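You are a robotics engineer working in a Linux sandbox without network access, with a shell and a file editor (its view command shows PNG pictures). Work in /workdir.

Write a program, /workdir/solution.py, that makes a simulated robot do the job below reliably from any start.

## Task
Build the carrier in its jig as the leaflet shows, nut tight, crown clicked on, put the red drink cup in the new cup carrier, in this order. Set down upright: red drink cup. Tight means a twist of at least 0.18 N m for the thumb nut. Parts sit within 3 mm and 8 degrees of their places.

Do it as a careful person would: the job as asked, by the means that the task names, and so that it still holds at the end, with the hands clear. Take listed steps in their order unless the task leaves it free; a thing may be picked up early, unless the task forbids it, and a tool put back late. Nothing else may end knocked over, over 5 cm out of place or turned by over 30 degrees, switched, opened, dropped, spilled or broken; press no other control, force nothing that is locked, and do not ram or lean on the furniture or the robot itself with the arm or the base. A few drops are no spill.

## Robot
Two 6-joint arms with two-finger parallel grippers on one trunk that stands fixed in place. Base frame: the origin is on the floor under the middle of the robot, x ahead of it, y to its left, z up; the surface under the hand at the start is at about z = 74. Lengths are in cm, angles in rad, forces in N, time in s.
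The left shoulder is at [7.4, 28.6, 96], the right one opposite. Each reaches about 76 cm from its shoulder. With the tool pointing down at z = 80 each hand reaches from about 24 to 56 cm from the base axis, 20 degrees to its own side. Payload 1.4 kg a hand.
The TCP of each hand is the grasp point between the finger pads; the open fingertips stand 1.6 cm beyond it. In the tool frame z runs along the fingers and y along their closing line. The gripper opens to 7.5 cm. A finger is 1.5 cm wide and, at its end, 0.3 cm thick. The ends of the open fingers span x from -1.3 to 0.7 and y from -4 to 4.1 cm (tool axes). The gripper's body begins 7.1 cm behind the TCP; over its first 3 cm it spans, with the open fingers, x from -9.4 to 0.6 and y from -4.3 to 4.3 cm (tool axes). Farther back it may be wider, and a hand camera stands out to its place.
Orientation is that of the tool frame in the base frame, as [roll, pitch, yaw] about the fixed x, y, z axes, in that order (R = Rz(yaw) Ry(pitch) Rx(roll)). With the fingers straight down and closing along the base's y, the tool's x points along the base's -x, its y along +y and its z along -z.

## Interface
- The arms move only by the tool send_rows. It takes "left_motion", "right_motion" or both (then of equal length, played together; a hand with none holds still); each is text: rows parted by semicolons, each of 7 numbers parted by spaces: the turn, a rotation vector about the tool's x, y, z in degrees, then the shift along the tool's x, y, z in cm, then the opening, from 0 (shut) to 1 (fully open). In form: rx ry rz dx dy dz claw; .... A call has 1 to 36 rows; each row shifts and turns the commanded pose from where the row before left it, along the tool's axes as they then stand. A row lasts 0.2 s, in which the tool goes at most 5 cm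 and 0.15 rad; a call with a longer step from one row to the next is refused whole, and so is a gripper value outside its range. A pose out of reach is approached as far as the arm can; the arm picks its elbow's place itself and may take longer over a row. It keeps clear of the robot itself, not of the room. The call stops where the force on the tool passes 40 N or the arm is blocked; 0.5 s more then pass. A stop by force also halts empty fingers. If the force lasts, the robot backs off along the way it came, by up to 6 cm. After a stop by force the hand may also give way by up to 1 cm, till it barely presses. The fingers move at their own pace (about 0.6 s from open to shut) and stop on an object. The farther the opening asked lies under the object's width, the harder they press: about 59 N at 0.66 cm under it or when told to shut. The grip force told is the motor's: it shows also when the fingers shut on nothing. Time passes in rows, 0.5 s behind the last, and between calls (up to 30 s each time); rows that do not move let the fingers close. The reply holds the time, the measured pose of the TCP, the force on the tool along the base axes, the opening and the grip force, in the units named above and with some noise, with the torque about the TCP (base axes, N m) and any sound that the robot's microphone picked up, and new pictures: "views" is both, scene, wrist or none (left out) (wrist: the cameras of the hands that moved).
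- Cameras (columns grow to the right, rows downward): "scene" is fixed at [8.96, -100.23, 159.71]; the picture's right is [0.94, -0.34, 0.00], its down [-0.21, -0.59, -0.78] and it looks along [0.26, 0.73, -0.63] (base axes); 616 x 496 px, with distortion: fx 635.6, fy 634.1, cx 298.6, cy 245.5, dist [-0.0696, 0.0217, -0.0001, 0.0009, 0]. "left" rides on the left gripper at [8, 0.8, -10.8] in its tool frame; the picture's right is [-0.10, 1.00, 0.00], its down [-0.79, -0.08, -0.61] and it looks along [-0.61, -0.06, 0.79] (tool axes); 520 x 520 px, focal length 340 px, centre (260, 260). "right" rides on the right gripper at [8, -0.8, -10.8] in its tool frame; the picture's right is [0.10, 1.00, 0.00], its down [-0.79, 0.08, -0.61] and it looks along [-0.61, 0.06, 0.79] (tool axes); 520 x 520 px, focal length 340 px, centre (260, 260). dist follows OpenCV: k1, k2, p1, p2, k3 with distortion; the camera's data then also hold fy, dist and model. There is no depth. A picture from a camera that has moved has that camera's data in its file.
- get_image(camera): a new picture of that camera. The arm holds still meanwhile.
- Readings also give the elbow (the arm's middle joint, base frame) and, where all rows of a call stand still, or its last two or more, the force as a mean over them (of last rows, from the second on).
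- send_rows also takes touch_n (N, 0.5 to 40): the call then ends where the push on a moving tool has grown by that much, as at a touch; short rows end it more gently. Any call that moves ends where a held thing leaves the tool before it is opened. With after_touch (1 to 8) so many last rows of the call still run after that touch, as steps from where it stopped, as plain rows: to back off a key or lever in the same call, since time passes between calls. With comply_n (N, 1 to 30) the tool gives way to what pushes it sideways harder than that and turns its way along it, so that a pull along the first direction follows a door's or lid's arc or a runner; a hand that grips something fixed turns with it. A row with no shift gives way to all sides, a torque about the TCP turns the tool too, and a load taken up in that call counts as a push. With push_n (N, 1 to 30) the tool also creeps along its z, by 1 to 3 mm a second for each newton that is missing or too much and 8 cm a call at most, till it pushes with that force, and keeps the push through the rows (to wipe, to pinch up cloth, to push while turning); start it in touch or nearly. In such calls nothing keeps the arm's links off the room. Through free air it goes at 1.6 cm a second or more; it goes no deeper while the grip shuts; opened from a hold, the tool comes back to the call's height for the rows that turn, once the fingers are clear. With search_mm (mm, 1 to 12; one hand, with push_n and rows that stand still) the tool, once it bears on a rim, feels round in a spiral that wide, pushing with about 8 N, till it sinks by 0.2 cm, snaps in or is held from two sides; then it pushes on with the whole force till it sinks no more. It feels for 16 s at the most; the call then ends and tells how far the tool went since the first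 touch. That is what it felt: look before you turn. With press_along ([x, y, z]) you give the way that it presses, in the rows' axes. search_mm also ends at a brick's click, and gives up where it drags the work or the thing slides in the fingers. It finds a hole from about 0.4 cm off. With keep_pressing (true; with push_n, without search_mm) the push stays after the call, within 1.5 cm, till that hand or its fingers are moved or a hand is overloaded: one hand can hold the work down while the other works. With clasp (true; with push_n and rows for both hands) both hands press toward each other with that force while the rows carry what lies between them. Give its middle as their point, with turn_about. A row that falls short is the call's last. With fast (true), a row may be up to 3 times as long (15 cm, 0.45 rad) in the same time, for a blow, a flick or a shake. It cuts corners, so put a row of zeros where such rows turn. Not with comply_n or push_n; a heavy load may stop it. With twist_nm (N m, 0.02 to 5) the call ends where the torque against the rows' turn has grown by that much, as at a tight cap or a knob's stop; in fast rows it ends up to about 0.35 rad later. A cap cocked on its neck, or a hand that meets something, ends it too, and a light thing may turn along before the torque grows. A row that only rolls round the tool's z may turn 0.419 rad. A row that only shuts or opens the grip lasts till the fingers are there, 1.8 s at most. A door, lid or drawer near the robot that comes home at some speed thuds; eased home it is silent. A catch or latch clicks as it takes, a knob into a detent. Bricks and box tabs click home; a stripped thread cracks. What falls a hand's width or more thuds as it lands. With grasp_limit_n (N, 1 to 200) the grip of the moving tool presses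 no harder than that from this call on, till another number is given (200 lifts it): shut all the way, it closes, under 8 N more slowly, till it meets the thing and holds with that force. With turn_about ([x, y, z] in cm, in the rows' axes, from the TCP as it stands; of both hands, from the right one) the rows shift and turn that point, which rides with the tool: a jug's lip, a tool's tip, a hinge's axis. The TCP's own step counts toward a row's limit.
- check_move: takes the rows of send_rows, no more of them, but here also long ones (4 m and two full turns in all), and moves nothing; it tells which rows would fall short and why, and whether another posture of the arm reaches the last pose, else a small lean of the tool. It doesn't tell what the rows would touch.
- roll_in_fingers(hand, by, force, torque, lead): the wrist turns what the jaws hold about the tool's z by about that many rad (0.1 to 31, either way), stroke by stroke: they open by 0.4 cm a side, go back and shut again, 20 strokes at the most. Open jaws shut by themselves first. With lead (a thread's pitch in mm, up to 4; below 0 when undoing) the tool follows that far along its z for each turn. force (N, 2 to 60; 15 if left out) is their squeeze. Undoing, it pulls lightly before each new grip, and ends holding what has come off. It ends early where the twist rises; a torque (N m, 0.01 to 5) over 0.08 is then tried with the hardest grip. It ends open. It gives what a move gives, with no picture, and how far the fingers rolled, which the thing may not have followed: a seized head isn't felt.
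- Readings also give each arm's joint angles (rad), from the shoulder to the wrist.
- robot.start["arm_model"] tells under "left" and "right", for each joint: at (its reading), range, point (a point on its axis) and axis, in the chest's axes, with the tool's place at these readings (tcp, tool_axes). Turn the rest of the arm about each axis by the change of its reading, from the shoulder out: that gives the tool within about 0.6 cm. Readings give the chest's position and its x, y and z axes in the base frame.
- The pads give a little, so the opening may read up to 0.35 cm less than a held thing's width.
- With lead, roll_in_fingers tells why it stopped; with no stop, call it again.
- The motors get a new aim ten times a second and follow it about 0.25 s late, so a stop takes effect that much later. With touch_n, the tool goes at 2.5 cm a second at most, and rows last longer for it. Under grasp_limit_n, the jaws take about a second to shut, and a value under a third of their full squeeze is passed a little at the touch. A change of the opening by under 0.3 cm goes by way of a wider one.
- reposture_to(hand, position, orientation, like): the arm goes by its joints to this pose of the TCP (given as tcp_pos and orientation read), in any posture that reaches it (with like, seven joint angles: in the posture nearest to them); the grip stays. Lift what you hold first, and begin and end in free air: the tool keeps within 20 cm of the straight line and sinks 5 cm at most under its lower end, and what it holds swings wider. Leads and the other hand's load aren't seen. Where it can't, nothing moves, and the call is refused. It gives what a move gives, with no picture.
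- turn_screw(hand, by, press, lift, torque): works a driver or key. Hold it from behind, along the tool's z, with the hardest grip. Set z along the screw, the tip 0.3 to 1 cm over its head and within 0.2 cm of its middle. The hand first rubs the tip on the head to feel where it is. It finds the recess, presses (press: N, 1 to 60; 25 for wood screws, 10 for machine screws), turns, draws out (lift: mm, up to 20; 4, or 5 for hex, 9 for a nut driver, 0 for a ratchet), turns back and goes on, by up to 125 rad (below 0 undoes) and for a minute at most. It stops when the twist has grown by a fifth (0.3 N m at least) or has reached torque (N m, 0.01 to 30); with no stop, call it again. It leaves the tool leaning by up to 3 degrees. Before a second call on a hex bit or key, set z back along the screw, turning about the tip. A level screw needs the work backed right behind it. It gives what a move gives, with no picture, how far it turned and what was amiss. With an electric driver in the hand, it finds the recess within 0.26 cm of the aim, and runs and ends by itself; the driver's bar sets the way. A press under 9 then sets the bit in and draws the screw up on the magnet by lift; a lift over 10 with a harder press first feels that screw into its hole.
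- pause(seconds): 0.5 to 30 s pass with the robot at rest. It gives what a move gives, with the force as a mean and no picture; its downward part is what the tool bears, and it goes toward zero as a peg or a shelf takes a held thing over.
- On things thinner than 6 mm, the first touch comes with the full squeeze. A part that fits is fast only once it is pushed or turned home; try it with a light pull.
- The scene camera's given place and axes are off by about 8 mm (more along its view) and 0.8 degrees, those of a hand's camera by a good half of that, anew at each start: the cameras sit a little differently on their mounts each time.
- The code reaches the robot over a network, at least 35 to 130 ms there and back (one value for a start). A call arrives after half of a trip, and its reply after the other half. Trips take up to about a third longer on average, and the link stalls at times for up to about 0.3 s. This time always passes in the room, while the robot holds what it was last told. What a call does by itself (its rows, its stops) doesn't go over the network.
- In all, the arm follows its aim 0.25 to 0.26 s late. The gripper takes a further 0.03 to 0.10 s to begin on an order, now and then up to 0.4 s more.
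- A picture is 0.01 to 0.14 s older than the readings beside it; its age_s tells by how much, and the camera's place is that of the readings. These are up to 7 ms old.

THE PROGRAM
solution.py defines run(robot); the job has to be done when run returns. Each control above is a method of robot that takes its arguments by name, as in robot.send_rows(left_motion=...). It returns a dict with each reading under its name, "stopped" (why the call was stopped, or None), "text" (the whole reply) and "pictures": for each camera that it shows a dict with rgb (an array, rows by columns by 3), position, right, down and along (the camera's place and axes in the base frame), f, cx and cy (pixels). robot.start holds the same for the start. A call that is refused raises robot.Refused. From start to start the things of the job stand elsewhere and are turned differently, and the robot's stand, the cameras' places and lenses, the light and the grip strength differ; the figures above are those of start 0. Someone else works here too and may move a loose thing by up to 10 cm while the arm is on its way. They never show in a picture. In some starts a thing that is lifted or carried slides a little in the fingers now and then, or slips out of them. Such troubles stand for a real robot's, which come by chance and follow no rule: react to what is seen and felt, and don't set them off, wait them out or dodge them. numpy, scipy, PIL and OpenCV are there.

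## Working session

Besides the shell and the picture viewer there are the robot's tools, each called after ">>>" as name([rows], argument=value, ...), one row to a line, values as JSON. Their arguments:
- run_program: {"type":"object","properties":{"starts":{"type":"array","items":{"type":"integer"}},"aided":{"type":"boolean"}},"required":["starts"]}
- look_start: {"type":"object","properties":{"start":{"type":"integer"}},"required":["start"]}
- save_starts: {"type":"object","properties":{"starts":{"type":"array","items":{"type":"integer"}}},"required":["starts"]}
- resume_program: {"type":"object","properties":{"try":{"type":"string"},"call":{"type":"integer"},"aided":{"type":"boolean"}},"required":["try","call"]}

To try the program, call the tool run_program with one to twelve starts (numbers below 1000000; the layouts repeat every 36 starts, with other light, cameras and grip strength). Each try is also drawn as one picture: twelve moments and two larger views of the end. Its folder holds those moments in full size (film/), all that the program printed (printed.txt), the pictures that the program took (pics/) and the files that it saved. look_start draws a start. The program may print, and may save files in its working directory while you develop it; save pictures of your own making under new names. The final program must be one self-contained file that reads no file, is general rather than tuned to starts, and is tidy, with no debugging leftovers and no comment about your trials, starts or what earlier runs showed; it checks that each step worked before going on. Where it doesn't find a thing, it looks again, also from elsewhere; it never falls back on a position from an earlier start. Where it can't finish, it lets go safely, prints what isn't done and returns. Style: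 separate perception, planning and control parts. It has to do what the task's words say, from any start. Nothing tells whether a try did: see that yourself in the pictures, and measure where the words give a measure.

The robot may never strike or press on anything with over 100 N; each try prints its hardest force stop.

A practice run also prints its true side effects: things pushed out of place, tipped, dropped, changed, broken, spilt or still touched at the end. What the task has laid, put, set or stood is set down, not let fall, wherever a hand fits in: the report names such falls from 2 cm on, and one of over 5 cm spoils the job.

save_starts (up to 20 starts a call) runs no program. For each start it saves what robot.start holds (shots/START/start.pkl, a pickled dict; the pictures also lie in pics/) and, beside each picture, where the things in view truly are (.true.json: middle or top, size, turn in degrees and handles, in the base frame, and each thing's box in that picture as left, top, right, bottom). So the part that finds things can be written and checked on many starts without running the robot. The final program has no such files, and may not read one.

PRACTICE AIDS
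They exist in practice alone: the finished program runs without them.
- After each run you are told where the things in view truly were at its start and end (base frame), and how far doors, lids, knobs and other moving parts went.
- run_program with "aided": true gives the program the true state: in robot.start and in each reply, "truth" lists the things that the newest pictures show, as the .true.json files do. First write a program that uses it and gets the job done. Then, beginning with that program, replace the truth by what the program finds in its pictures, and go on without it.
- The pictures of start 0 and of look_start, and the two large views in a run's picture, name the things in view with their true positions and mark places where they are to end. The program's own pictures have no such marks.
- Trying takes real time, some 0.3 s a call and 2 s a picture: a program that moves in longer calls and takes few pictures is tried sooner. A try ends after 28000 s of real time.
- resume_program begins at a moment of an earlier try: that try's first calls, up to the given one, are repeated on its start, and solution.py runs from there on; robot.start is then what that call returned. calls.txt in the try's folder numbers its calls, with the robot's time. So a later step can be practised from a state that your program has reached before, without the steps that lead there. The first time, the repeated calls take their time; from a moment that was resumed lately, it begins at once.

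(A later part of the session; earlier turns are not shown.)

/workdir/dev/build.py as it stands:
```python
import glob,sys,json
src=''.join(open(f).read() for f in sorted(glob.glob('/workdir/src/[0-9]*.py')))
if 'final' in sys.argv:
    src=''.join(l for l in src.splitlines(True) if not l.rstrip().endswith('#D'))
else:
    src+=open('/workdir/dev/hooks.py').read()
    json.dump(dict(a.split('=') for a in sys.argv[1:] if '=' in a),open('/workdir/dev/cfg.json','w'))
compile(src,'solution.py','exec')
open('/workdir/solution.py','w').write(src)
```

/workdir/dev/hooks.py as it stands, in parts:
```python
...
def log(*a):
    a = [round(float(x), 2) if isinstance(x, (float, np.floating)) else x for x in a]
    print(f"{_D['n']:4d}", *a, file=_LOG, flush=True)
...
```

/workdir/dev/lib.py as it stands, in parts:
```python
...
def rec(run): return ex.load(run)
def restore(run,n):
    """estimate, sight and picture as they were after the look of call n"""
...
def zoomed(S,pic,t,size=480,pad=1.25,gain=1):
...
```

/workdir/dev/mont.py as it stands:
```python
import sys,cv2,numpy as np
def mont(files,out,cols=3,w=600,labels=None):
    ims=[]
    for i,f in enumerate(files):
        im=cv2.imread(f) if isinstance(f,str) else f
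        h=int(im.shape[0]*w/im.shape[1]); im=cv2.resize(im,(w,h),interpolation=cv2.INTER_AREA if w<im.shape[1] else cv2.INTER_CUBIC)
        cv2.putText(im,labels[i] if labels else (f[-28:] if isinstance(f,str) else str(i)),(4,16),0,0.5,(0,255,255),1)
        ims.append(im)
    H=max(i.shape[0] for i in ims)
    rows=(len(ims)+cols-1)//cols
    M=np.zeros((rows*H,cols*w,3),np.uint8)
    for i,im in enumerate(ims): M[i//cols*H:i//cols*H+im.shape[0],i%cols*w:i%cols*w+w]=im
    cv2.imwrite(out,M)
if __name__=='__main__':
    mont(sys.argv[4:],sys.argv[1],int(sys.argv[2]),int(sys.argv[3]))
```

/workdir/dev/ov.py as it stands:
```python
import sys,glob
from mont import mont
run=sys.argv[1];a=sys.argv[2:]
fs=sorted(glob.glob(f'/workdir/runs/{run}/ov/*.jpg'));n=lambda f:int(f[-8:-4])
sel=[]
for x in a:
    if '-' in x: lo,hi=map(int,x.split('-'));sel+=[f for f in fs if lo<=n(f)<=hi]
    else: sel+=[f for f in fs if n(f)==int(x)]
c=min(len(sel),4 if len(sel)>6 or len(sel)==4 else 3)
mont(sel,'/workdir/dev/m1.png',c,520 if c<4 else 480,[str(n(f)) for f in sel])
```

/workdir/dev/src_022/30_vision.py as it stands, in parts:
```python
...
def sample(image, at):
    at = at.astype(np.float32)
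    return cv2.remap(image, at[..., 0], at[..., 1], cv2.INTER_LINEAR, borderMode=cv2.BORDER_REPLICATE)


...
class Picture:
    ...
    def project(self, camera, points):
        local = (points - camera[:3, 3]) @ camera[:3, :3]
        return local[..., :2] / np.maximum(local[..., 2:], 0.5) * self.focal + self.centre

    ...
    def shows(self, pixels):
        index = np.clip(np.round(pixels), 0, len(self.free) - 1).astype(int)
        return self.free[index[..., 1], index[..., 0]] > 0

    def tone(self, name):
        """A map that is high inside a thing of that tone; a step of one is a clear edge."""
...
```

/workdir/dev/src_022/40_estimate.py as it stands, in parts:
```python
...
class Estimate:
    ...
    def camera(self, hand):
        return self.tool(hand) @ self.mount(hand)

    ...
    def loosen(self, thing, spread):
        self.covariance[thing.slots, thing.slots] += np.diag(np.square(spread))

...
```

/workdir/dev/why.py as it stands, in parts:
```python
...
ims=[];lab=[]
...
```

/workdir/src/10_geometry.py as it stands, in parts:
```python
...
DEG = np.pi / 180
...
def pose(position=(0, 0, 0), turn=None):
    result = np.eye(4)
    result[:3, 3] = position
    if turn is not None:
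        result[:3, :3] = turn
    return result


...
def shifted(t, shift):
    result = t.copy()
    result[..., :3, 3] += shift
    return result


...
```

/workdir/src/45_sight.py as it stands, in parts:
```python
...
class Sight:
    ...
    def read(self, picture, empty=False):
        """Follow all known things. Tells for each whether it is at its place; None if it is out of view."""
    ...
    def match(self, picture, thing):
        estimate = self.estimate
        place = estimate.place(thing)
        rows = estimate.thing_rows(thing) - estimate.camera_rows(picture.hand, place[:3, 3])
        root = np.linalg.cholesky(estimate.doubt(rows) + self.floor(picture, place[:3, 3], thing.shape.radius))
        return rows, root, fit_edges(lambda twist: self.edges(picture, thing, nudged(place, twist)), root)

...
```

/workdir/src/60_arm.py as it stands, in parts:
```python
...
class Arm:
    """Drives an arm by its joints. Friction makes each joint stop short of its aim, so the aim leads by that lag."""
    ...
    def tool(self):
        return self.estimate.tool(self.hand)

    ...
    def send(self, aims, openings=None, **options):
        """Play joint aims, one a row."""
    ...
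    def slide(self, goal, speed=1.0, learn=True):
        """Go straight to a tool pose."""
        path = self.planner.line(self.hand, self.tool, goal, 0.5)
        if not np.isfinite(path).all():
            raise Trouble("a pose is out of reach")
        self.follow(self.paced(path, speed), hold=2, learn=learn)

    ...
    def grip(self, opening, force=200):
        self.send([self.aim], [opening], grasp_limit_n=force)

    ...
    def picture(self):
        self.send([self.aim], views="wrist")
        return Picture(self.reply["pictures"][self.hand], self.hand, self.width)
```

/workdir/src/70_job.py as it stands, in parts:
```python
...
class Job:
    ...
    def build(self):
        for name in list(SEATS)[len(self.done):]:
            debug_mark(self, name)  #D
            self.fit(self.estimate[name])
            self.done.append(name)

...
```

```bash
cd /workdir/dev; grep -E "gripped|TROUBLE|before grip|relay|move" ../runs/025_start33/log.txt | head -16 | cut -c1-120; ls ../runs/025_start33/ov/*.jpg | head -8 | xargs -n1 basename | tr '\n' ' '; python3 ov.py 025_start33 667-690
```

```text
 667 relay right [ 40.1 -18.   74. ] 16.54 None
 680 before grip [ 0.   -0.97  0.38] [-0.7 -1.   2. ]
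 682 gripped 6.4 [-0.5 -1.8  2.4]
 686 TROUBLE stopped in row 9 (right hand): the held thing left the tool; the commanded pose is now the measured one
 698 relay right [ 40.09 -18.    74.  ] 16.37 None
 711 before grip [ 1.88 -2.83 -0.16] [ 0.2 -0.7  1.6]
 713 gripped 6.05 [-2.1 -0.5  2.6]
 719 TROUBLE the cup has slipped
 730 relay right [ 40.12 -18.    74.  ] 16.36 None
 743 TROUBLE the cup is not as it was
 747 relay right [ 40.12 -18.    74.  ] 16.35 None
 759 before grip [-2.22 -0.69 -0.51] [-0.8  0.5  0.5]
 761 gripped 6.01 [ 1.1 -1.5  2. ]
 767 TROUBLE the cup has slipped
 780 relay right [ 40.11 -18.    74.  ] 16.31 None
 792 before grip [ 0.91 -2.75 -4.49] [-0.3 -1.1  0.9]
0670.jpg 0672.jpg 0674.jpg 0680.jpg 0683.jpg 0685.jpg 0692.jpg 0698.jpg 
```

View /workdir/dev/m1.png

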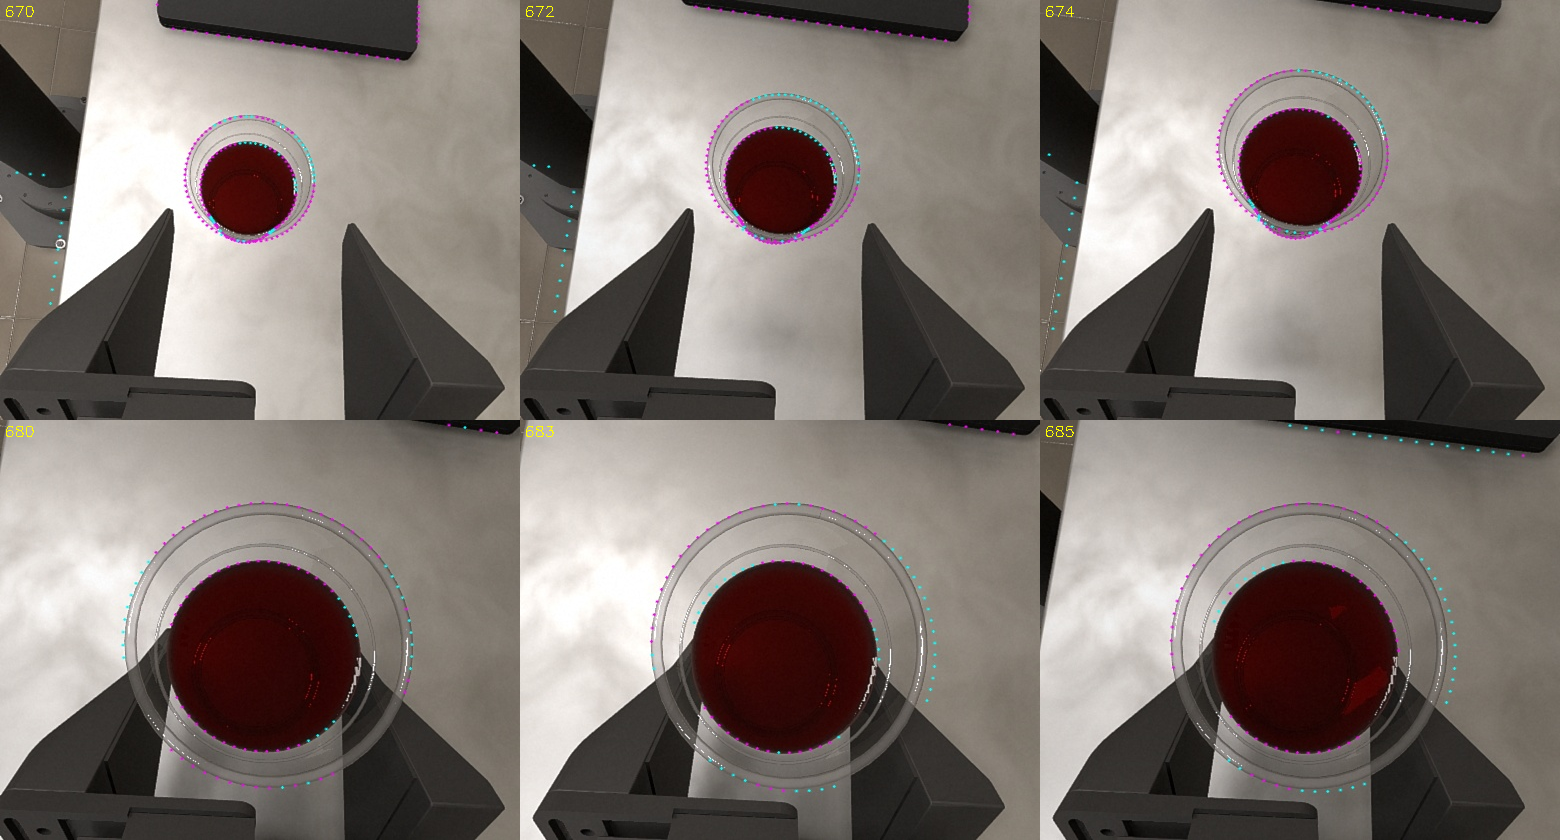

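```bash
cd /workdir/dev; cat > t_x.py <<'EOF'
from lib import *
run,name,a,b=sys.argv[1],sys.argv[2],int(sys.argv[3]),int(sys.argv[4])
L=rec(run)
import os
off=int(open(f'/workdir/runs/{run}/n0').read()) if os.path.exists(f'/workdir/runs/{run}/n0') else 0
for i in range(a,b):
    n,k,d=L[i-off];h='left' if 'left_motion' in k or k.get('hand')=='left' else 'right'
    tr=[x for x in d.get('truth',[]) if name in x['name'] and 'centre' in x]
    print(i,len(k.get(h+'_motion','').split(';')),round(d['clock'],1),h[0],np.array(d[h+'_tcp_pos']),d[h+'_width'],d[h+'_grip_force'],np.round(d[h+'_force']),d.get('heard') or '',tr and (tr[0]['centre'],tr[0]['tilt']) if d['pictures'] else '')
EOF
python3 t_x.py 025_start33 drink 680 722; python3 ov.py 025_start33 692 698 711 714 716 719
```

```text
680 1 1130.0 r [ 48.21 -26.38  77.91] 7.5 0.0 [-1. -1.  2.]  ([48.1, -26.2, 78.1], 0)
681 1 1131.8 r [ 48.24 -26.3   77.8 ] 6.49 13.1 [-1. -1.  2.]  
682 1 1132.5 r [ 48.25 -26.29  77.8 ] 6.4 17.7 [-0. -2.  2.]  
683 1 1133.3 r [ 48.25 -26.29  77.8 ] 6.4 17.8 [ 0. -0.  2.]  ([48.1, -26.2, 78.1], 0)
684 7 1135.4 r [ 47.98 -26.16  79.38] 6.4 17.0 [ 4. -2. -3.]  
685 1 1136.2 r [ 47.97 -26.16  79.38] 6.4 17.9 [ 3. -1. -4.]  ([47.8, -26.1, 79.5], 1)
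686 17 1138.6 r [ 45.12 -23.01  80.53] 6.66 5.3 [-3.  1. -1.]  
687 1 1139.4 r [ 45.33 -23.31  80.57] 6.51 16.1 [-4.  2. -1.]  
688 1 1140.6 r [ 45.34 -23.31  80.57] 6.47 19.5 [-4.  2.  1.]  
689 8 1142.8 r [ 45.68 -23.36  83.09] 6.47 20.2 [ 0. -0. -4.]  
690 1 1143.7 r [ 45.6  -23.39  82.9 ] 6.47 19.6 [ 1.  0. -2.]  
691 6 1145.5 r [ 44.29 -23.89  80.23] 6.47 19.7 [ 3. -2.  2.]  
692 1 1146.2 r [ 44.29 -23.88  80.23] 6.47 19.2 [ 2. -2.  3.]  ([44.1, -23.5, 78.2], 2)
693 8 1148.6 r [ 44.28 -23.58  79.98] 6.47 19.6 [-1. -1. 10.]  
694 3 1149.8 r [ 44.28 -23.34  79.87] 6.47 19.2 [-1. -4. 14.]  
695 1 1151.1 r [ 44.1  -23.57  77.13] 7.48 0.0 [ 2. -1.  8.]  
696 23 1156.3 r [ 44.27 -31.54  86.78] 7.5 0.1 [ 0.  1. -3.]  
697 13 1159.5 r [ 44.25 -31.5   92.81] 7.5 0.1 [ 1. -0. -2.]  
698 1 1160.2 r [ 44.24 -31.51  92.83] 7.5 0.1 [ 0.  0. -2.]  ([44.2, -23.1, 78.1], 0)
699 6 1162.5 r [ 45.63 -28.3   88.08] 7.5 0.0 [-4.  1.  0.]  
700 1 1163.3 r [ 45.64 -28.31  88.07] 7.5 0.1 [-5.  1. -0.]  ([44.2, -23.1, 78.1], 0)
701 5 1165.1 r [ 45.23 -28.32  85.57] 7.5 0.1 [ 0. -1.  2.]  
702 1 1165.8 r [ 45.23 -28.32  85.57] 7.5 0.0 [-1. -0.  1.]  ([44.2, -23.1, 78.1], 0)
703 5 1167.6 r [ 45.09 -28.35  83.65] 7.5 0.0 [ 0. -0.  1.]  
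704 1 1168.3 r [ 45.08 -28.35  83.64] 7.5 0.0 [ 0. -0.  1.]  ([44.2, -23.1, 78.1], 0)
705 3 1169.7 r [ 45.22 -28.39  83.67] 7.5 0.1 [-5.  3.  1.]  
706 3 1170.9 r [ 45.43 -28.46  83.47] 7.5 0.0 [-5.  2.  2.]  
707 3 1172.1 r [ 45.32 -28.36  83.42] 7.5 0.0 [ 4. -1. -1.]  
708 3 1173.2 r [ 45.39 -28.36  83.36] 7.5 0.1 [ 4. -2. -1.]  
709 23 1178.4 r [ 44.21 -23.3   77.8 ] 7.5 0.1 [-0. -0.  1.]  
710 1 1179.2 r [ 44.21 -23.29  77.78] 7.5 0.1 [-0. -1.  2.]  ([44.2, -23.1, 78.1], 0)
711 1 1180.2 r [ 44.2  -23.28  77.77] 7.5 0.0 [ 0. -1.  2.]  ([44.2, -23.1, 78.1], 0)
712 1 1182.1 r [ 44.13 -23.19  77.64] 6.13 12.0 [-2. -1.  2.]  
713 1 1182.8 r [ 44.14 -23.18  77.64] 6.05 17.3 [-2. -0.  3.]  
714 1 1183.6 r [ 44.14 -23.18  77.64] 6.05 17.7 [-1. -1.  2.]  ([44.0, -23.1, 78.1], 0)
715 7 1186.4 r [ 44.   -23.14  79.72] 6.09 21.2 [ 3. -1. -4.]  
716 1 1187.2 r [ 44.   -23.14  79.72] 6.09 21.2 [ 3. -1. -4.]  ([43.8, -23.1, 78.9], 6)
717 1 1188.2 r [ 44.   -23.13  79.73] 6.09 20.9 [ 3. -1. -4.]  ([43.8, -23.1, 78.9], 6)
718 1 1189.3 r [ 43.99 -23.13  79.74] 6.09 21.0 [ 3. -1. -5.]  ([43.7, -23.1, 78.9], 6)
719 1 1190.3 r [ 43.99 -23.12  79.75] 6.09 21.4 [ 3. -1. -4.]  ([43.7, -23.1, 78.9], 6)
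720 1 1191.4 r [ 43.88 -23.11  79.78] 6.11 17.9 [ 2. -2. -3.]  
721 1 1192.7 r [ 43.88 -23.09  79.8 ] 6.09 21.4 [ 3. -1. -4.]  
```

View /workdir/dev/m1.png

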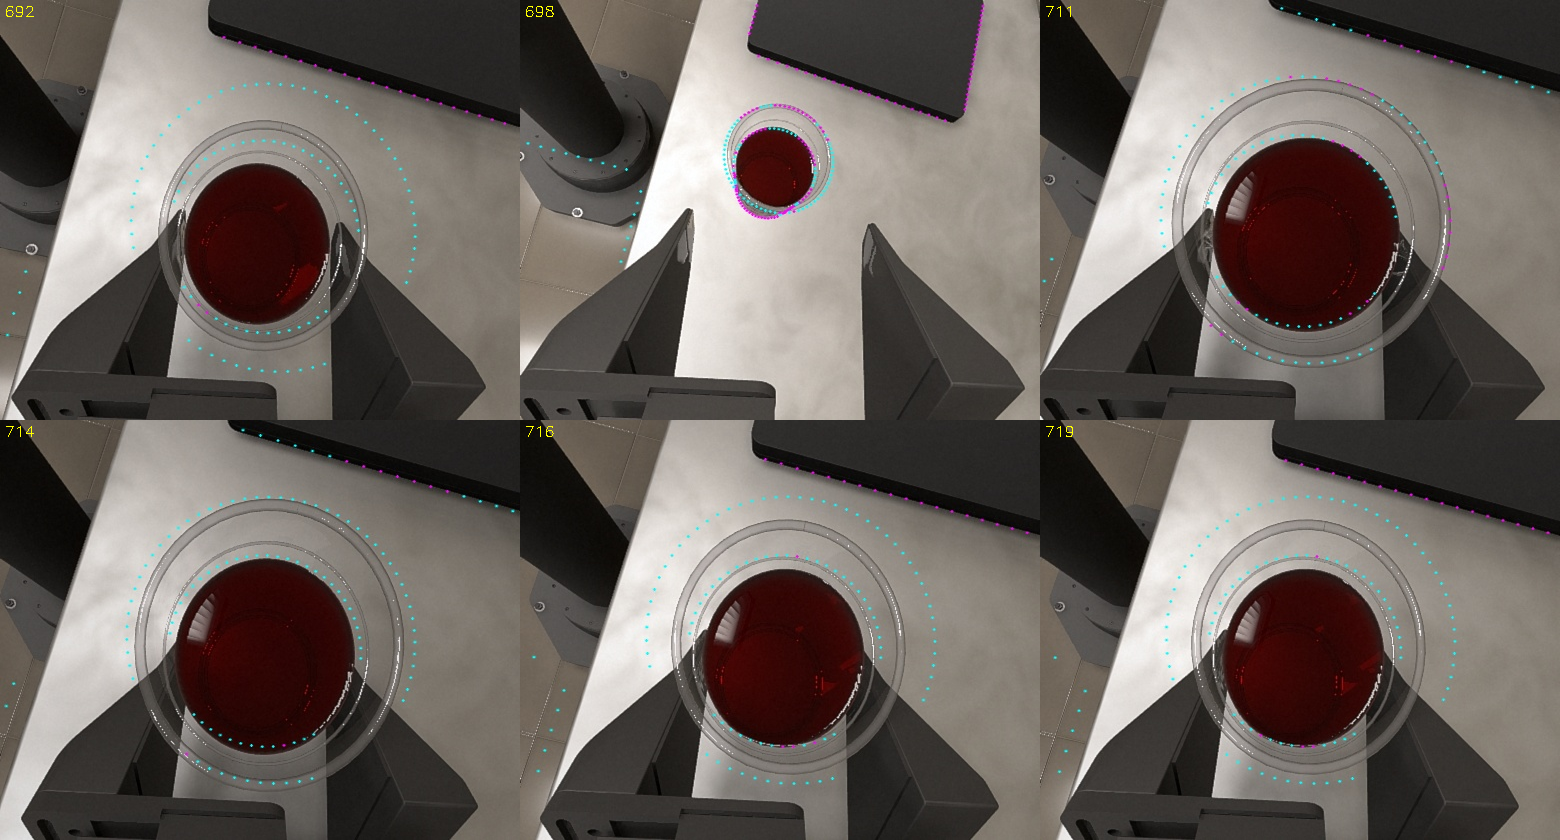

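```bash
cd /workdir/dev; python3 - <<'EOF'
from lib import *
L=rec('025_start33');ims=[]
for n in (674,692,698,704,730,L and 667+len(L)-1):
    m=n-667
    while not L[m][2]['pictures']: m-=1
    p=list(L[m][2]['pictures'].values())[0]['rgb'][170:330,130:400,::-1]
    im=cv2.resize(np.clip(p*1.7,0,255).astype(np.uint8),None,fx=2.3,fy=2.3,interpolation=cv2.INTER_CUBIC);cv2.putText(im,str(m+667),(4,16),0,.6,(0,255,255),2);ims.append(im)
cv2.imwrite('m1.png',np.vstack([np.hstack(ims[:3]),np.hstack(ims[3:])]))
print(L[686-667][2]['text'][-200:])
EOF
grep -E "gripped|TROUBLE" ../runs/025_start33/log.txt | cut -c1-70 | tr -s ' ' | paste -sd';' | cut -c1-1500; python3 t_x.py 025_start33 drink 757 768
```

```text
 0.0, 96.0]
chest axes: [[1.0, 0.0001, -0.0001], [-0.0001, 1.0, 0.0001], [0.0001, -0.0001, 1.0]]
stopped in row 9 (right hand): the held thing left the tool; the commanded pose is now the measured one
 682 gripped 6.4 [-0.5 -1.8 2.4]; 686 TROUBLE stopped in row 9 (right hand): the held thing left the to; 713 gripped 6.05 [-2.1 -0.5 2.6]; 719 TROUBLE the cup has slipped; 743 TROUBLE the cup is not as it was; 761 gripped 6.01 [ 1.1 -1.5 2. ]; 767 TROUBLE the cup has slipped; 794 gripped 5.8 [ 0.3 -1.8 2.1]; 794 TROUBLE the fingers missed the cup; 812 gripped 5.94 [ 0.4 -1.5 2.4]; 812 TROUBLE the fingers missed the cup; 829 TROUBLE the cup is not as it was; 846 gripped 5.94 [-1. -0.9 2.5]; 846 TROUBLE the fingers missed the cup; 864 gripped 5.92 [ 1.1 -1.6 2.2]; 864 TROUBLE the fingers missed the cup; 882 gripped 5.96 [ 1.1 -1.4 2.2]; 882 TROUBLE the fingers missed the cup; 899 TROUBLE the cup is not as it was; 916 TROUBLE the cup is not as it was; 932 gripped 5.96 [-0.1 -1.6 2.2]; 932 TROUBLE the fingers missed the cup; 949 TROUBLE the cup is not as it was; 966 gripped 5.88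 [-0.5 -1.6 3.9]; 966 TROUBLE the fingers missed the cup; 985 gripped 5.9 [-1.1 -0.5 2.4]; 985 TROUBLE the fingers missed the cup
757 3 1256.9 r [ 45.09 -29.28  83.21] 7.5 0.1 [-1.  0.  2.]  
758 22 1261.9 r [ 44.1  -24.2   77.89] 7.5 0.1 [ 1. -0.  1.]  
759 1 1262.7 r [ 44.1  -24.19  77.88] 7.5 0.1 [-1.  0.  0.]  ([44.1, -24.1, 78.1], 0)
760 1 1264.3 r [ 44.11 -24.15  77.88] 6.09 11.9 [ 0. -1.  2.]  
761 1 1265.1 r [ 44.13 -24.14  77.88] 6.01 17.5 [ 1. -2.  2.]  
762 1 1265.8 r [ 44.13 -24.13  77.88] 6.01 17.1 [-1. -1.  3.]  ([44.0, -24.1, 78.1], 0)
763 7 1268.0 r [ 43.99 -24.01  79.77] 6.01 16.6 [ 3. -1. -4.]  
764 1 1268.8 r [ 43.98 -24.    79.77] 6.01 16.7 [ 2. -1. -4.]  ([43.8, -24.0, 79.9], 0)
765 1 1269.8 r [ 43.98 -24.    79.78] 6.01 17.0 [ 3. -1. -3.]  ([43.8, -24.0, 79.9], 0)
766 1 1270.8 r [ 43.98 -23.99  79.79] 6.01 17.0 [ 3. -2. -4.]  ([43.8, -24.0, 79.9], 0)
767 1 1271.7 r [ 43.98 -23.99  79.8 ] 6.01 17.0 [ 3. -2. -4.]  ([43.8, -24.0, 79.9], 0)
```

View /workdir/dev/m1.png

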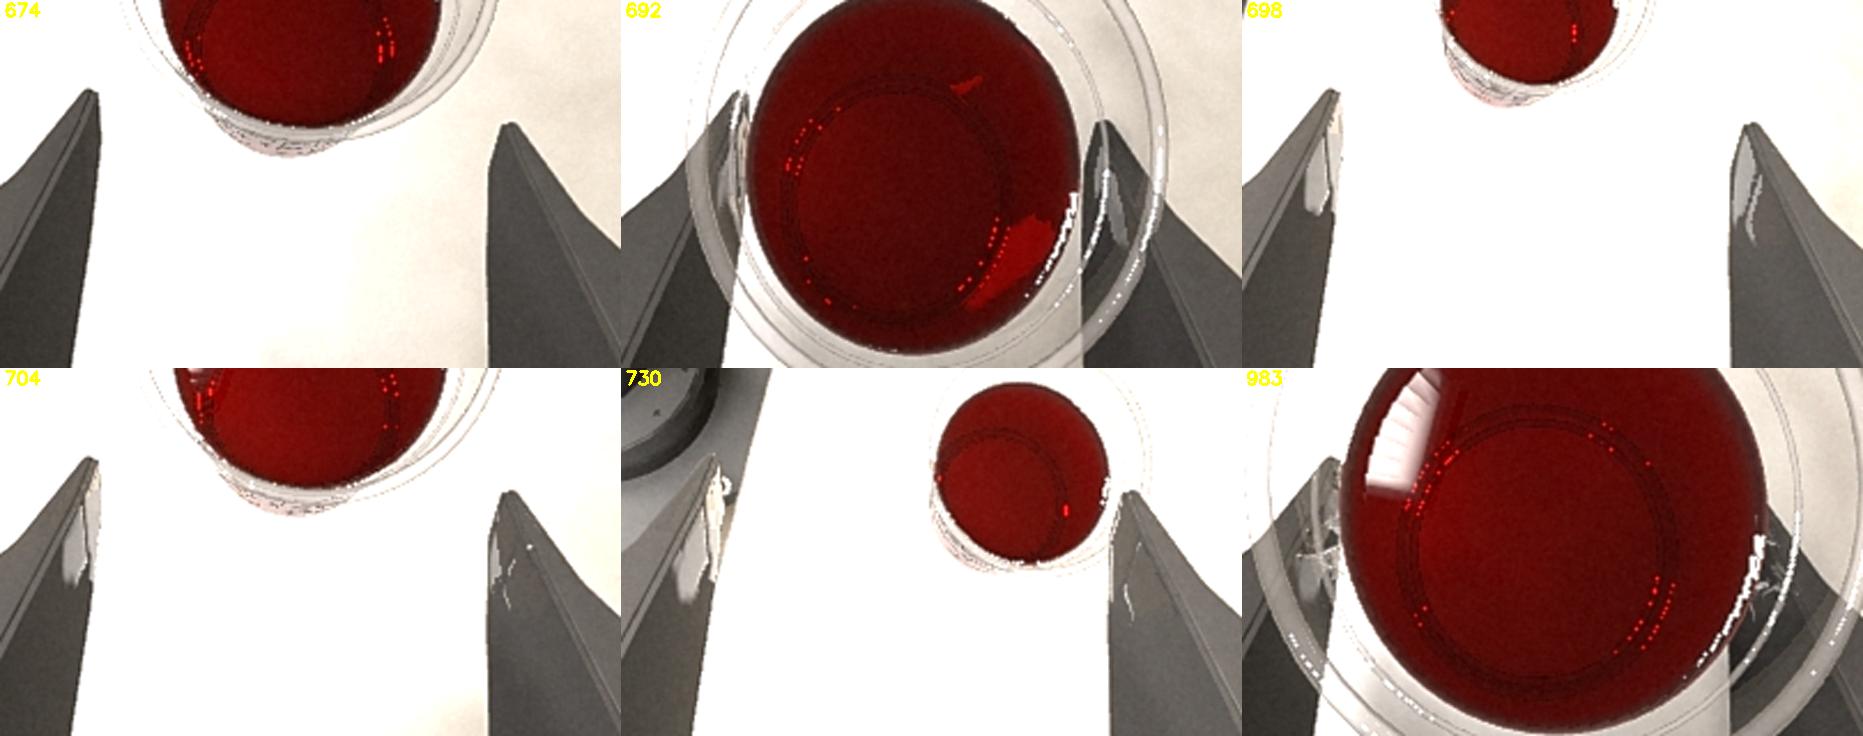

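```bash
cd /workdir; cat > dev/scr/cup1.py <<'EOF'
def grasp(self, thing):
    for f in (4, 6, 4, 8, 4, 10, 4, 12, 4, 15, 4):
        self.grip(0, f); a = (self.width, self.reply[self.hand + '_grip_force'])
        self.send([self.aim] * 12); b = (self.width, self.reply[self.hand + '_grip_force'])
        self.grip(7.5); self.picture()
        log('EXP', f, a, b)
    raise SystemExit
Arm.grasp = grasp
job.build()
EOF
python3 dev/build.py ck=/workdir/runs/022_start33/ck_0667_cup.pkl script=/workdir/dev/scr/cup1.py
```

```text
(no output)
```

>>> resume_program(try="022_start33", call=667, aided=true)

```text
start 33: the program ran to its end; ended at 1197 s after 57 calls; force stops 0; side effects: none; picture: runs/026_start33/film.png
truly, at the start (base frame, cm): carrier jig middle [54.5, 15.0, 74.8], turned -90.0 degrees; carrier sole middle [63.1, 49.6, 77.7], turned -90.0 degrees; ballast weight middle [50.8, 49.1, 75.7], turned -90.0 degrees; sensor magnet middle [38.4, 16.9, 75.0], turned 135.0 degrees; sensor magnet middle [43.2, 16.2, 75.0], turned 12.0 degrees; carrier shell middle [63.6, 35.9, 77.2], turned -90.0 degrees; washer middle [44.1, 1.1, 76.2], turned -90.0 degrees; thumb nut middle [44.7, -13.7, 74.8], turned -8.0 degrees; carrier crown middle [58.8, -6.7, 77.0], turned 90.0 degrees; red drink cup middle [48.1, -26.2, 78.1], turned 81.0 degrees; new cup carrier top [58.8, -6.7, 77.8], turned 90.0 degrees; crown parts board middle [51.0, -2.5, 75.0], turned -90.0 degrees; sole parts board middle [58.3, 42.6, 74.6], turned -90.0 degrees
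truly, at the end (base frame, cm): carrier jig middle [54.5, 15.0, 74.8], turned -90.0 degrees; carrier sole middle [55.3, 15.1, 77.7], turned -92.0 degrees; carrier shell middle [54.4, 15.1, 77.6], turned -90.0 degrees; carrier crown middle [54.4, 15.1, 80.0], turned 46.0 degrees; red drink cup middle [47.8, -26.1, 78.1], turned 83.0 degrees; new cup carrier top [54.4, 15.1, 80.8], turned 46.0 degrees; crown parts board middle [51.0, -2.5, 75.0], turned -90.0 degrees; sole parts board middle [58.3, 42.6, 74.6], turned -90.0 degrees; carrier leaflet middle [83.2, 2.4, 87.3], turned -69.0 degrees
```

```bash
cd /workdir/dev; grep EXP ../runs/026_start33/log.txt; python3 - <<'EOF'
from lib import *
L=[x for x in rec('026_start33') if x[2]['pictures']][-12:];ims=[]
for j in (0,2,4,6,8,10):
    p=list(L[j][2]['pictures'].values())[0]['rgb'][170:330,130:400,::-1]
    im=cv2.resize(np.clip(p*1.5,0,255).astype(np.uint8),None,fx=2.3,fy=2.3,interpolation=cv2.INTER_CUBIC);cv2.putText(im,str((0,4,6,4,8,4,10,4,12,4,15,4)[j]),(4,16),0,.6,(255,0,0),2);ims.append(im)
cv2.imwrite('m1.png',np.vstack([np.hstack(ims[:3]),np.hstack(ims[3:])]))
EOF
```

```text
 684 EXP 4 (6.59, 4.9) (6.59, 4.8)
 688 EXP 6 (6.57, 4.3) (6.57, 4.0)
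 692 EXP 4 (6.55, 4.9) (6.55, 4.5)
 696 EXP 8 (6.55, 4.6) (6.55, 5.1)
 700 EXP 4 (6.53, 5.0) (6.53, 5.0)
 704 EXP 10 (6.49, 7.1) (6.49, 7.6)
 708 EXP 4 (6.57, 4.8) (6.57, 4.5)
 712 EXP 12 (6.49, 7.6) (6.49, 7.1)
 716 EXP 4 (6.55, 4.2) (6.55, 4.2)
 720 EXP 15 (6.4, 11.0) (6.4, 11.5)
 724 EXP 4 (6.49, 7.8) (6.49, 7.4)
```

View /workdir/dev/m1.png

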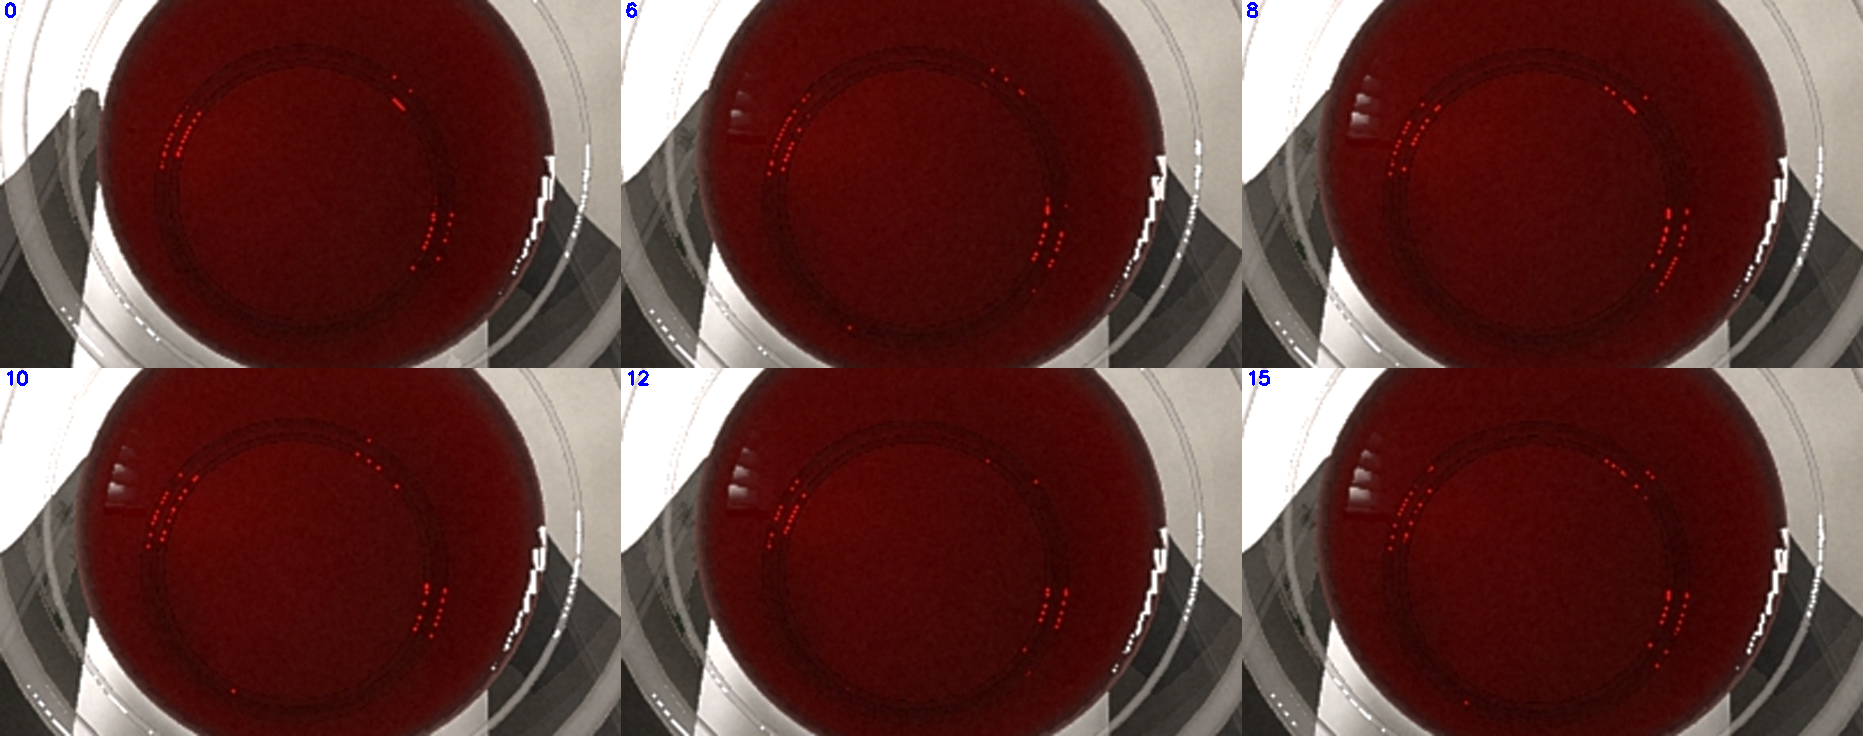

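```bash
cd /workdir; cat > dev/scr/cup2.py <<'EOF'
def grasp(self, thing):
    self.grip(0, 12)
    def tell(tag):
        self.picture(); t = [x for x in robot.last['truth'] if 'drink' in x['name']]
        log('EXP', tag, self.tool[:3, 3], self.width, self.reply[self.hand + '_grip_force'], t and (t[0]['centre'], t[0]['tilt']))
    tell('gripped')
    for shift in (8 * Z, 5 * Y, -5 * Y, 4 * Y, -4 * Y):
        try: self.slide(shifted(self.tool, shift), speed=1.5)
        except Trouble as e: log('EXP', e)
        tell('moved')
    raise SystemExit
Arm.grasp = grasp
job.build()
EOF
python3 dev/build.py ck=/workdir/runs/022_start33/ck_0667_cup.pkl script=/workdir/dev/scr/cup2.py
```

```text
(no output)
```

>>> resume_program(try="022_start33", call=667, aided=true)

```text
start 33: the program ran to its end; ended at 1147 s after 25 calls; force stops 0; side effects: cc cup is still touched; picture: runs/027_start33/film.png
truly, at the start (base frame, cm): carrier jig middle [54.5, 15.0, 74.8], turned -90.0 degrees; carrier sole middle [63.1, 49.6, 77.7], turned -90.0 degrees; ballast weight middle [50.8, 49.1, 75.7], turned -90.0 degrees; sensor magnet middle [38.4, 16.9, 75.0], turned 135.0 degrees; sensor magnet middle [43.2, 16.2, 75.0], turned 12.0 degrees; carrier shell middle [63.6, 35.9, 77.2], turned -90.0 degrees; washer middle [44.1, 1.1, 76.2], turned -90.0 degrees; thumb nut middle [44.7, -13.7, 74.8], turned -8.0 degrees; carrier crown middle [58.8, -6.7, 77.0], turned 90.0 degrees; red drink cup middle [48.1, -26.2, 78.1], turned 81.0 degrees; new cup carrier top [58.8, -6.7, 77.8], turned 90.0 degrees; crown parts board middle [51.0, -2.5, 75.0], turned -90.0 degrees; sole parts board middle [58.3, 42.6, 74.6], turned -90.0 degrees
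truly, at the end (base frame, cm): carrier jig middle [54.5, 15.0, 74.8], turned -90.0 degrees; carrier sole middle [55.3, 15.1, 77.7], turned -92.0 degrees; carrier shell middle [54.4, 15.1, 77.6], turned -90.0 degrees; carrier crown middle [54.4, 15.1, 80.0], turned 46.0 degrees; red drink cup middle [47.6, -26.3, 82.8], turned 83.0 degrees; new cup carrier top [54.4, 15.1, 80.8], turned 46.0 degrees; crown parts board middle [51.0, -2.5, 75.0], turned -90.0 degrees; sole parts board middle [58.3, 42.6, 74.6], turned -90.0 degrees
```

```bash
cd /workdir/dev; grep EXP ../runs/027_start33/log.txt | cut -c1-140;python3 t_x.py 027_start33 drink 681 692
```

```text
 682 EXP gripped [ 47.8  -26.89  78.02] 6.49 10.5 ([48.1, -26.2, 78.1], 0)
 684 EXP moved [ 47.73 -26.83  85.04] 6.49 10.9 ([48.0, -26.1, 85.0], 1)
 686 EXP moved [ 47.63 -21.97  84.27] 6.49 10.4 ([47.7, -21.3, 84.2], 2)
 688 EXP moved [ 47.48 -26.82  83.69] 6.49 10.9 ([47.7, -26.1, 83.7], 3)
 690 EXP moved [ 47.45 -23.3   83.01] 6.49 10.6 ([47.6, -22.6, 82.9], 5)
 692 EXP moved [ 47.36 -27.07  82.74] 6.49 11.0 ([47.6, -26.3, 82.8], 5)
681 1 1131.7 r [ 48.19 -26.37  77.72] 6.49 9.9 [ 0. -2.  2.]  
682 1 1132.5 r [ 48.19 -26.37  77.72] 6.49 10.5 [-0. -1.  2.]  ([48.1, -26.2, 78.1], 0)
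683 10 1135.1 r [ 48.12 -26.28  84.68] 6.49 10.4 [ 0. -0. -3.]  
684 1 1135.8 r [ 48.12 -26.28  84.69] 6.49 10.9 [-0. -1. -3.]  ([48.0, -26.1, 85.0], 1)
685 8 1138.1 r [ 47.95 -21.47  83.93] 6.49 10.5 [ 5. -3. -4.]  
686 1 1138.8 r [ 47.95 -21.47  83.93] 6.49 10.4 [ 4. -3. -4.]  ([47.7, -21.3, 84.2], 2)
687 8 1141.0 r [ 47.87 -26.47  83.35] 6.49 10.4 [-4.  2. -1.]  
688 1 1141.8 r [ 47.87 -26.47  83.35] 6.49 10.9 [-4.  2. -0.]  ([47.7, -26.1, 83.7], 3)
689 7 1143.8 r [ 47.77 -22.77  82.67] 6.49 11.0 [ 5. -2. -4.]  
690 1 1144.6 r [ 47.77 -22.76  82.67] 6.49 10.6 [ 5. -2. -4.]  ([47.6, -22.6, 82.9], 5)
691 7 1146.6 r [ 47.72 -26.72  82.43] 6.49 10.5 [-5.  3. -1.]  
```

```bash
cd /workdir/dev; cat > t_cupfit.py <<'EOF'
from lib import *
from scipy.optimize import minimize
def fitc(pic,cam,c,h,r0,kind):
    a=np.linspace(0,2*np.pi,180,endpoint=False);U=np.c_[np.cos(a),np.sin(a),0*a]
    img=pic.tone('drink') if kind=='drink' else -pic.light
    def sc(p,e=.035):
        P=np.r_[p[:2],74+h];ui,uo=(pic.project(cam,P+(p[2]+s)*U) for s in(-e,e))
        ok=pic.shows(uo)&pic.shows(ui);v=(sample(img,ui[None])-sample(img,uo[None]))[0]
        return -np.clip(v,-.02,.06 if kind!='drink' else 1)[ok].mean()
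    best=min(([c[0]+x,c[1]+y,r] for x in np.arange(-.4,.41,.1) for y in np.arange(-.4,.41,.1) for r in np.arange(r0-.3,r0+.3,.06)),key=lambda p:sc(p,.07))
    return minimize(sc,best,method='Nelder-Mead',options=dict(initial_simplex=np.vstack([best,best+.04*np.eye(3)]))).x
for run,ns in (('025_start33',(670,672,674,680)),('027_start33',(680,))):
  for n in ns:
    E,S,pic,d=restore(run,n);cam=E.camera(pic.hand);c=E['cup'].pose[:3,3]
    a,b=fitc(pic,cam,c,6.0,3.35,'drink'),fitc(pic,cam,c,8.15,4.05,'rim');z=cam[2,3]-74
    print(n,'cam z',round(z,2),'cup z',round(c[2]-74,2),'drink',(a-[*c[:2],0]).round(3),'rim',(b-[*c[:2],0]).round(3),'k',(a[2]/(z-6)).round(4),(b[2]/(z-8.15)).round(4),'cam xy',(cam[:2,3]-c[:2]).round(1))
EOF
python3 t_cupfit.py
```

```text
670 cam z 29.03 cup z 0.01 drink [0.03 0.06 3.3 ] rim [0.04 0.06 4.17] k 0.1434 0.2 cam xy [-0.7 -7.7]
672 cam z 25.62 cup z 0.01 drink [0.04 0.04 3.31] rim [0.05 0.06 4.16] k 0.1685 0.2382 cam xy [-0.9 -7.4]
674 cam z 23.72 cup z 0.01 drink [0.04 0.03 3.3 ] rim [0.06 0.04 3.88] k 0.1863 0.2491 cam xy [-0.8 -7.5]
680 cam z 17.56 cup z 0.01 drink [ 0.04 -0.01  3.32] rim [ 0.04 -0.02  3.84] k 0.2871 0.4086 cam xy [-0.9 -2.4]
680 cam z 17.44 cup z 0.01 drink [ 0.04 -0.01  3.32] rim [ 0.04 -0.02  3.84] k 0.2902 0.4136 cam xy [-0.9 -2.4]
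```

```bash
cd /workdir/dev; cat why.py | head -30; cat > t_sup.py <<'EOF'
from lib import *
run,name=sys.argv[1:3];ims=[]
for n in map(int,sys.argv[3:]):
    E,S,pic,d=restore(run,n);t=E[name]
    if t.pose is None: t.pose=t.last
    o=f'{n} {t.holder} '
    for slack in (0,1,2.5,5):
        cov=E.covariance.copy();E.loosen(t,slack*np.array([3*DEG,4*DEG,3*DEG,.15,.04,.25]))
        rows,root,f=S.match(pic,t);E.covariance=cov
        o+=f'| {f.support:.2f} s{f.surprise:.0f} sh{f.share:.2f} {f.twist[3:]} ' if f else '| none'
    print(o);ims.append(zoomed(S,pic,t,380))
cv2.imwrite('m1.png',np.hstack(ims))
EOF
python3 t_sup.py 025_start33 cup 683 685 704 743 764
```

```text
from lib import *
ims=[];lab=[]
for a in sys.argv[1:]:
    run,n,name=a.split(':');r,s=run.split('_');run=f'{r}_start{s}';n=int(n);E,S,pic,d=restore(run,n);t=E[name.replace('_',' ')]
    if t.pose is None: t.pose=t.last
    rows,root,fit=S.match(pic,t);o='None' if fit is None else f'sup {fit.support:.2f} share {fit.share:.2f} surp {fit.surprise:.0f}'
    ims.append(zoomed(S,pic,t,pad=1.8));lab.append(a)
    E.loosen(t,[1.5*DEG]*3+[.2]*3);rows,root,fit=S.match(pic,t);print(a,o,'| wide','None' if fit is None else f'sup {fit.support:.2f} surp {fit.surprise:.0f} {fit.twist[3:]}')
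mont(ims,'/workdir/dev/m1.png',min(4,len(ims)),400,lab)
683 right | 0.68 s2 sh0.76 [-0.04  0.03  0.02] | 0.66 s2 sh0.75 [-0.07  0.07  0.03] | 0.66 s1 sh0.74 [-0.12  0.05  0.04] | 0.64 s1 sh0.74 [-0.16  0.1   0.06] 
685 right | 0.66 s1 sh0.75 [-0.01  0.01  0.02] | 0.75 s14 sh0.72 [-0.11  0.5  -0.11] | 0.65 s0 sh0.75 [-0.04  0.04  0.03] | 0.65 s0 sh0.76 [-0.01  0.01  0.01] 
704 None | 0.57 s4 sh1.00 [-0.01  0.02 -0.13] | 0.68 s1 sh1.00 [-0.03 -0.04  0.19] | 0.73 s1 sh1.00 [-0.03  0.06 -0.65] | 0.66 s0 sh1.00 [-0.03  0.03 -0.53] 
743 None | 0.49 s3 sh0.77 [ 0.02  0.04 -0.07] | 0.63 s15 sh0.77 [-0.68 -0.   -0.08] | 0.64 s5 sh0.77 [-0.8  -0.04 -0.01] | 0.61 s1 sh0.77 [-0.81 -0.04 -0.  ] 
764 right | 0.41 s6 sh0.76 [ 0.02  0.01 -0.01] | 0.46 s5 sh0.72 [-0.22 -0.05  0.16] | 0.46 s1 sh0.77 [-0.15  0.25 -0.21] | 0.44 s1 sh0.75 [-0.3   0.72 -0.39] 
```

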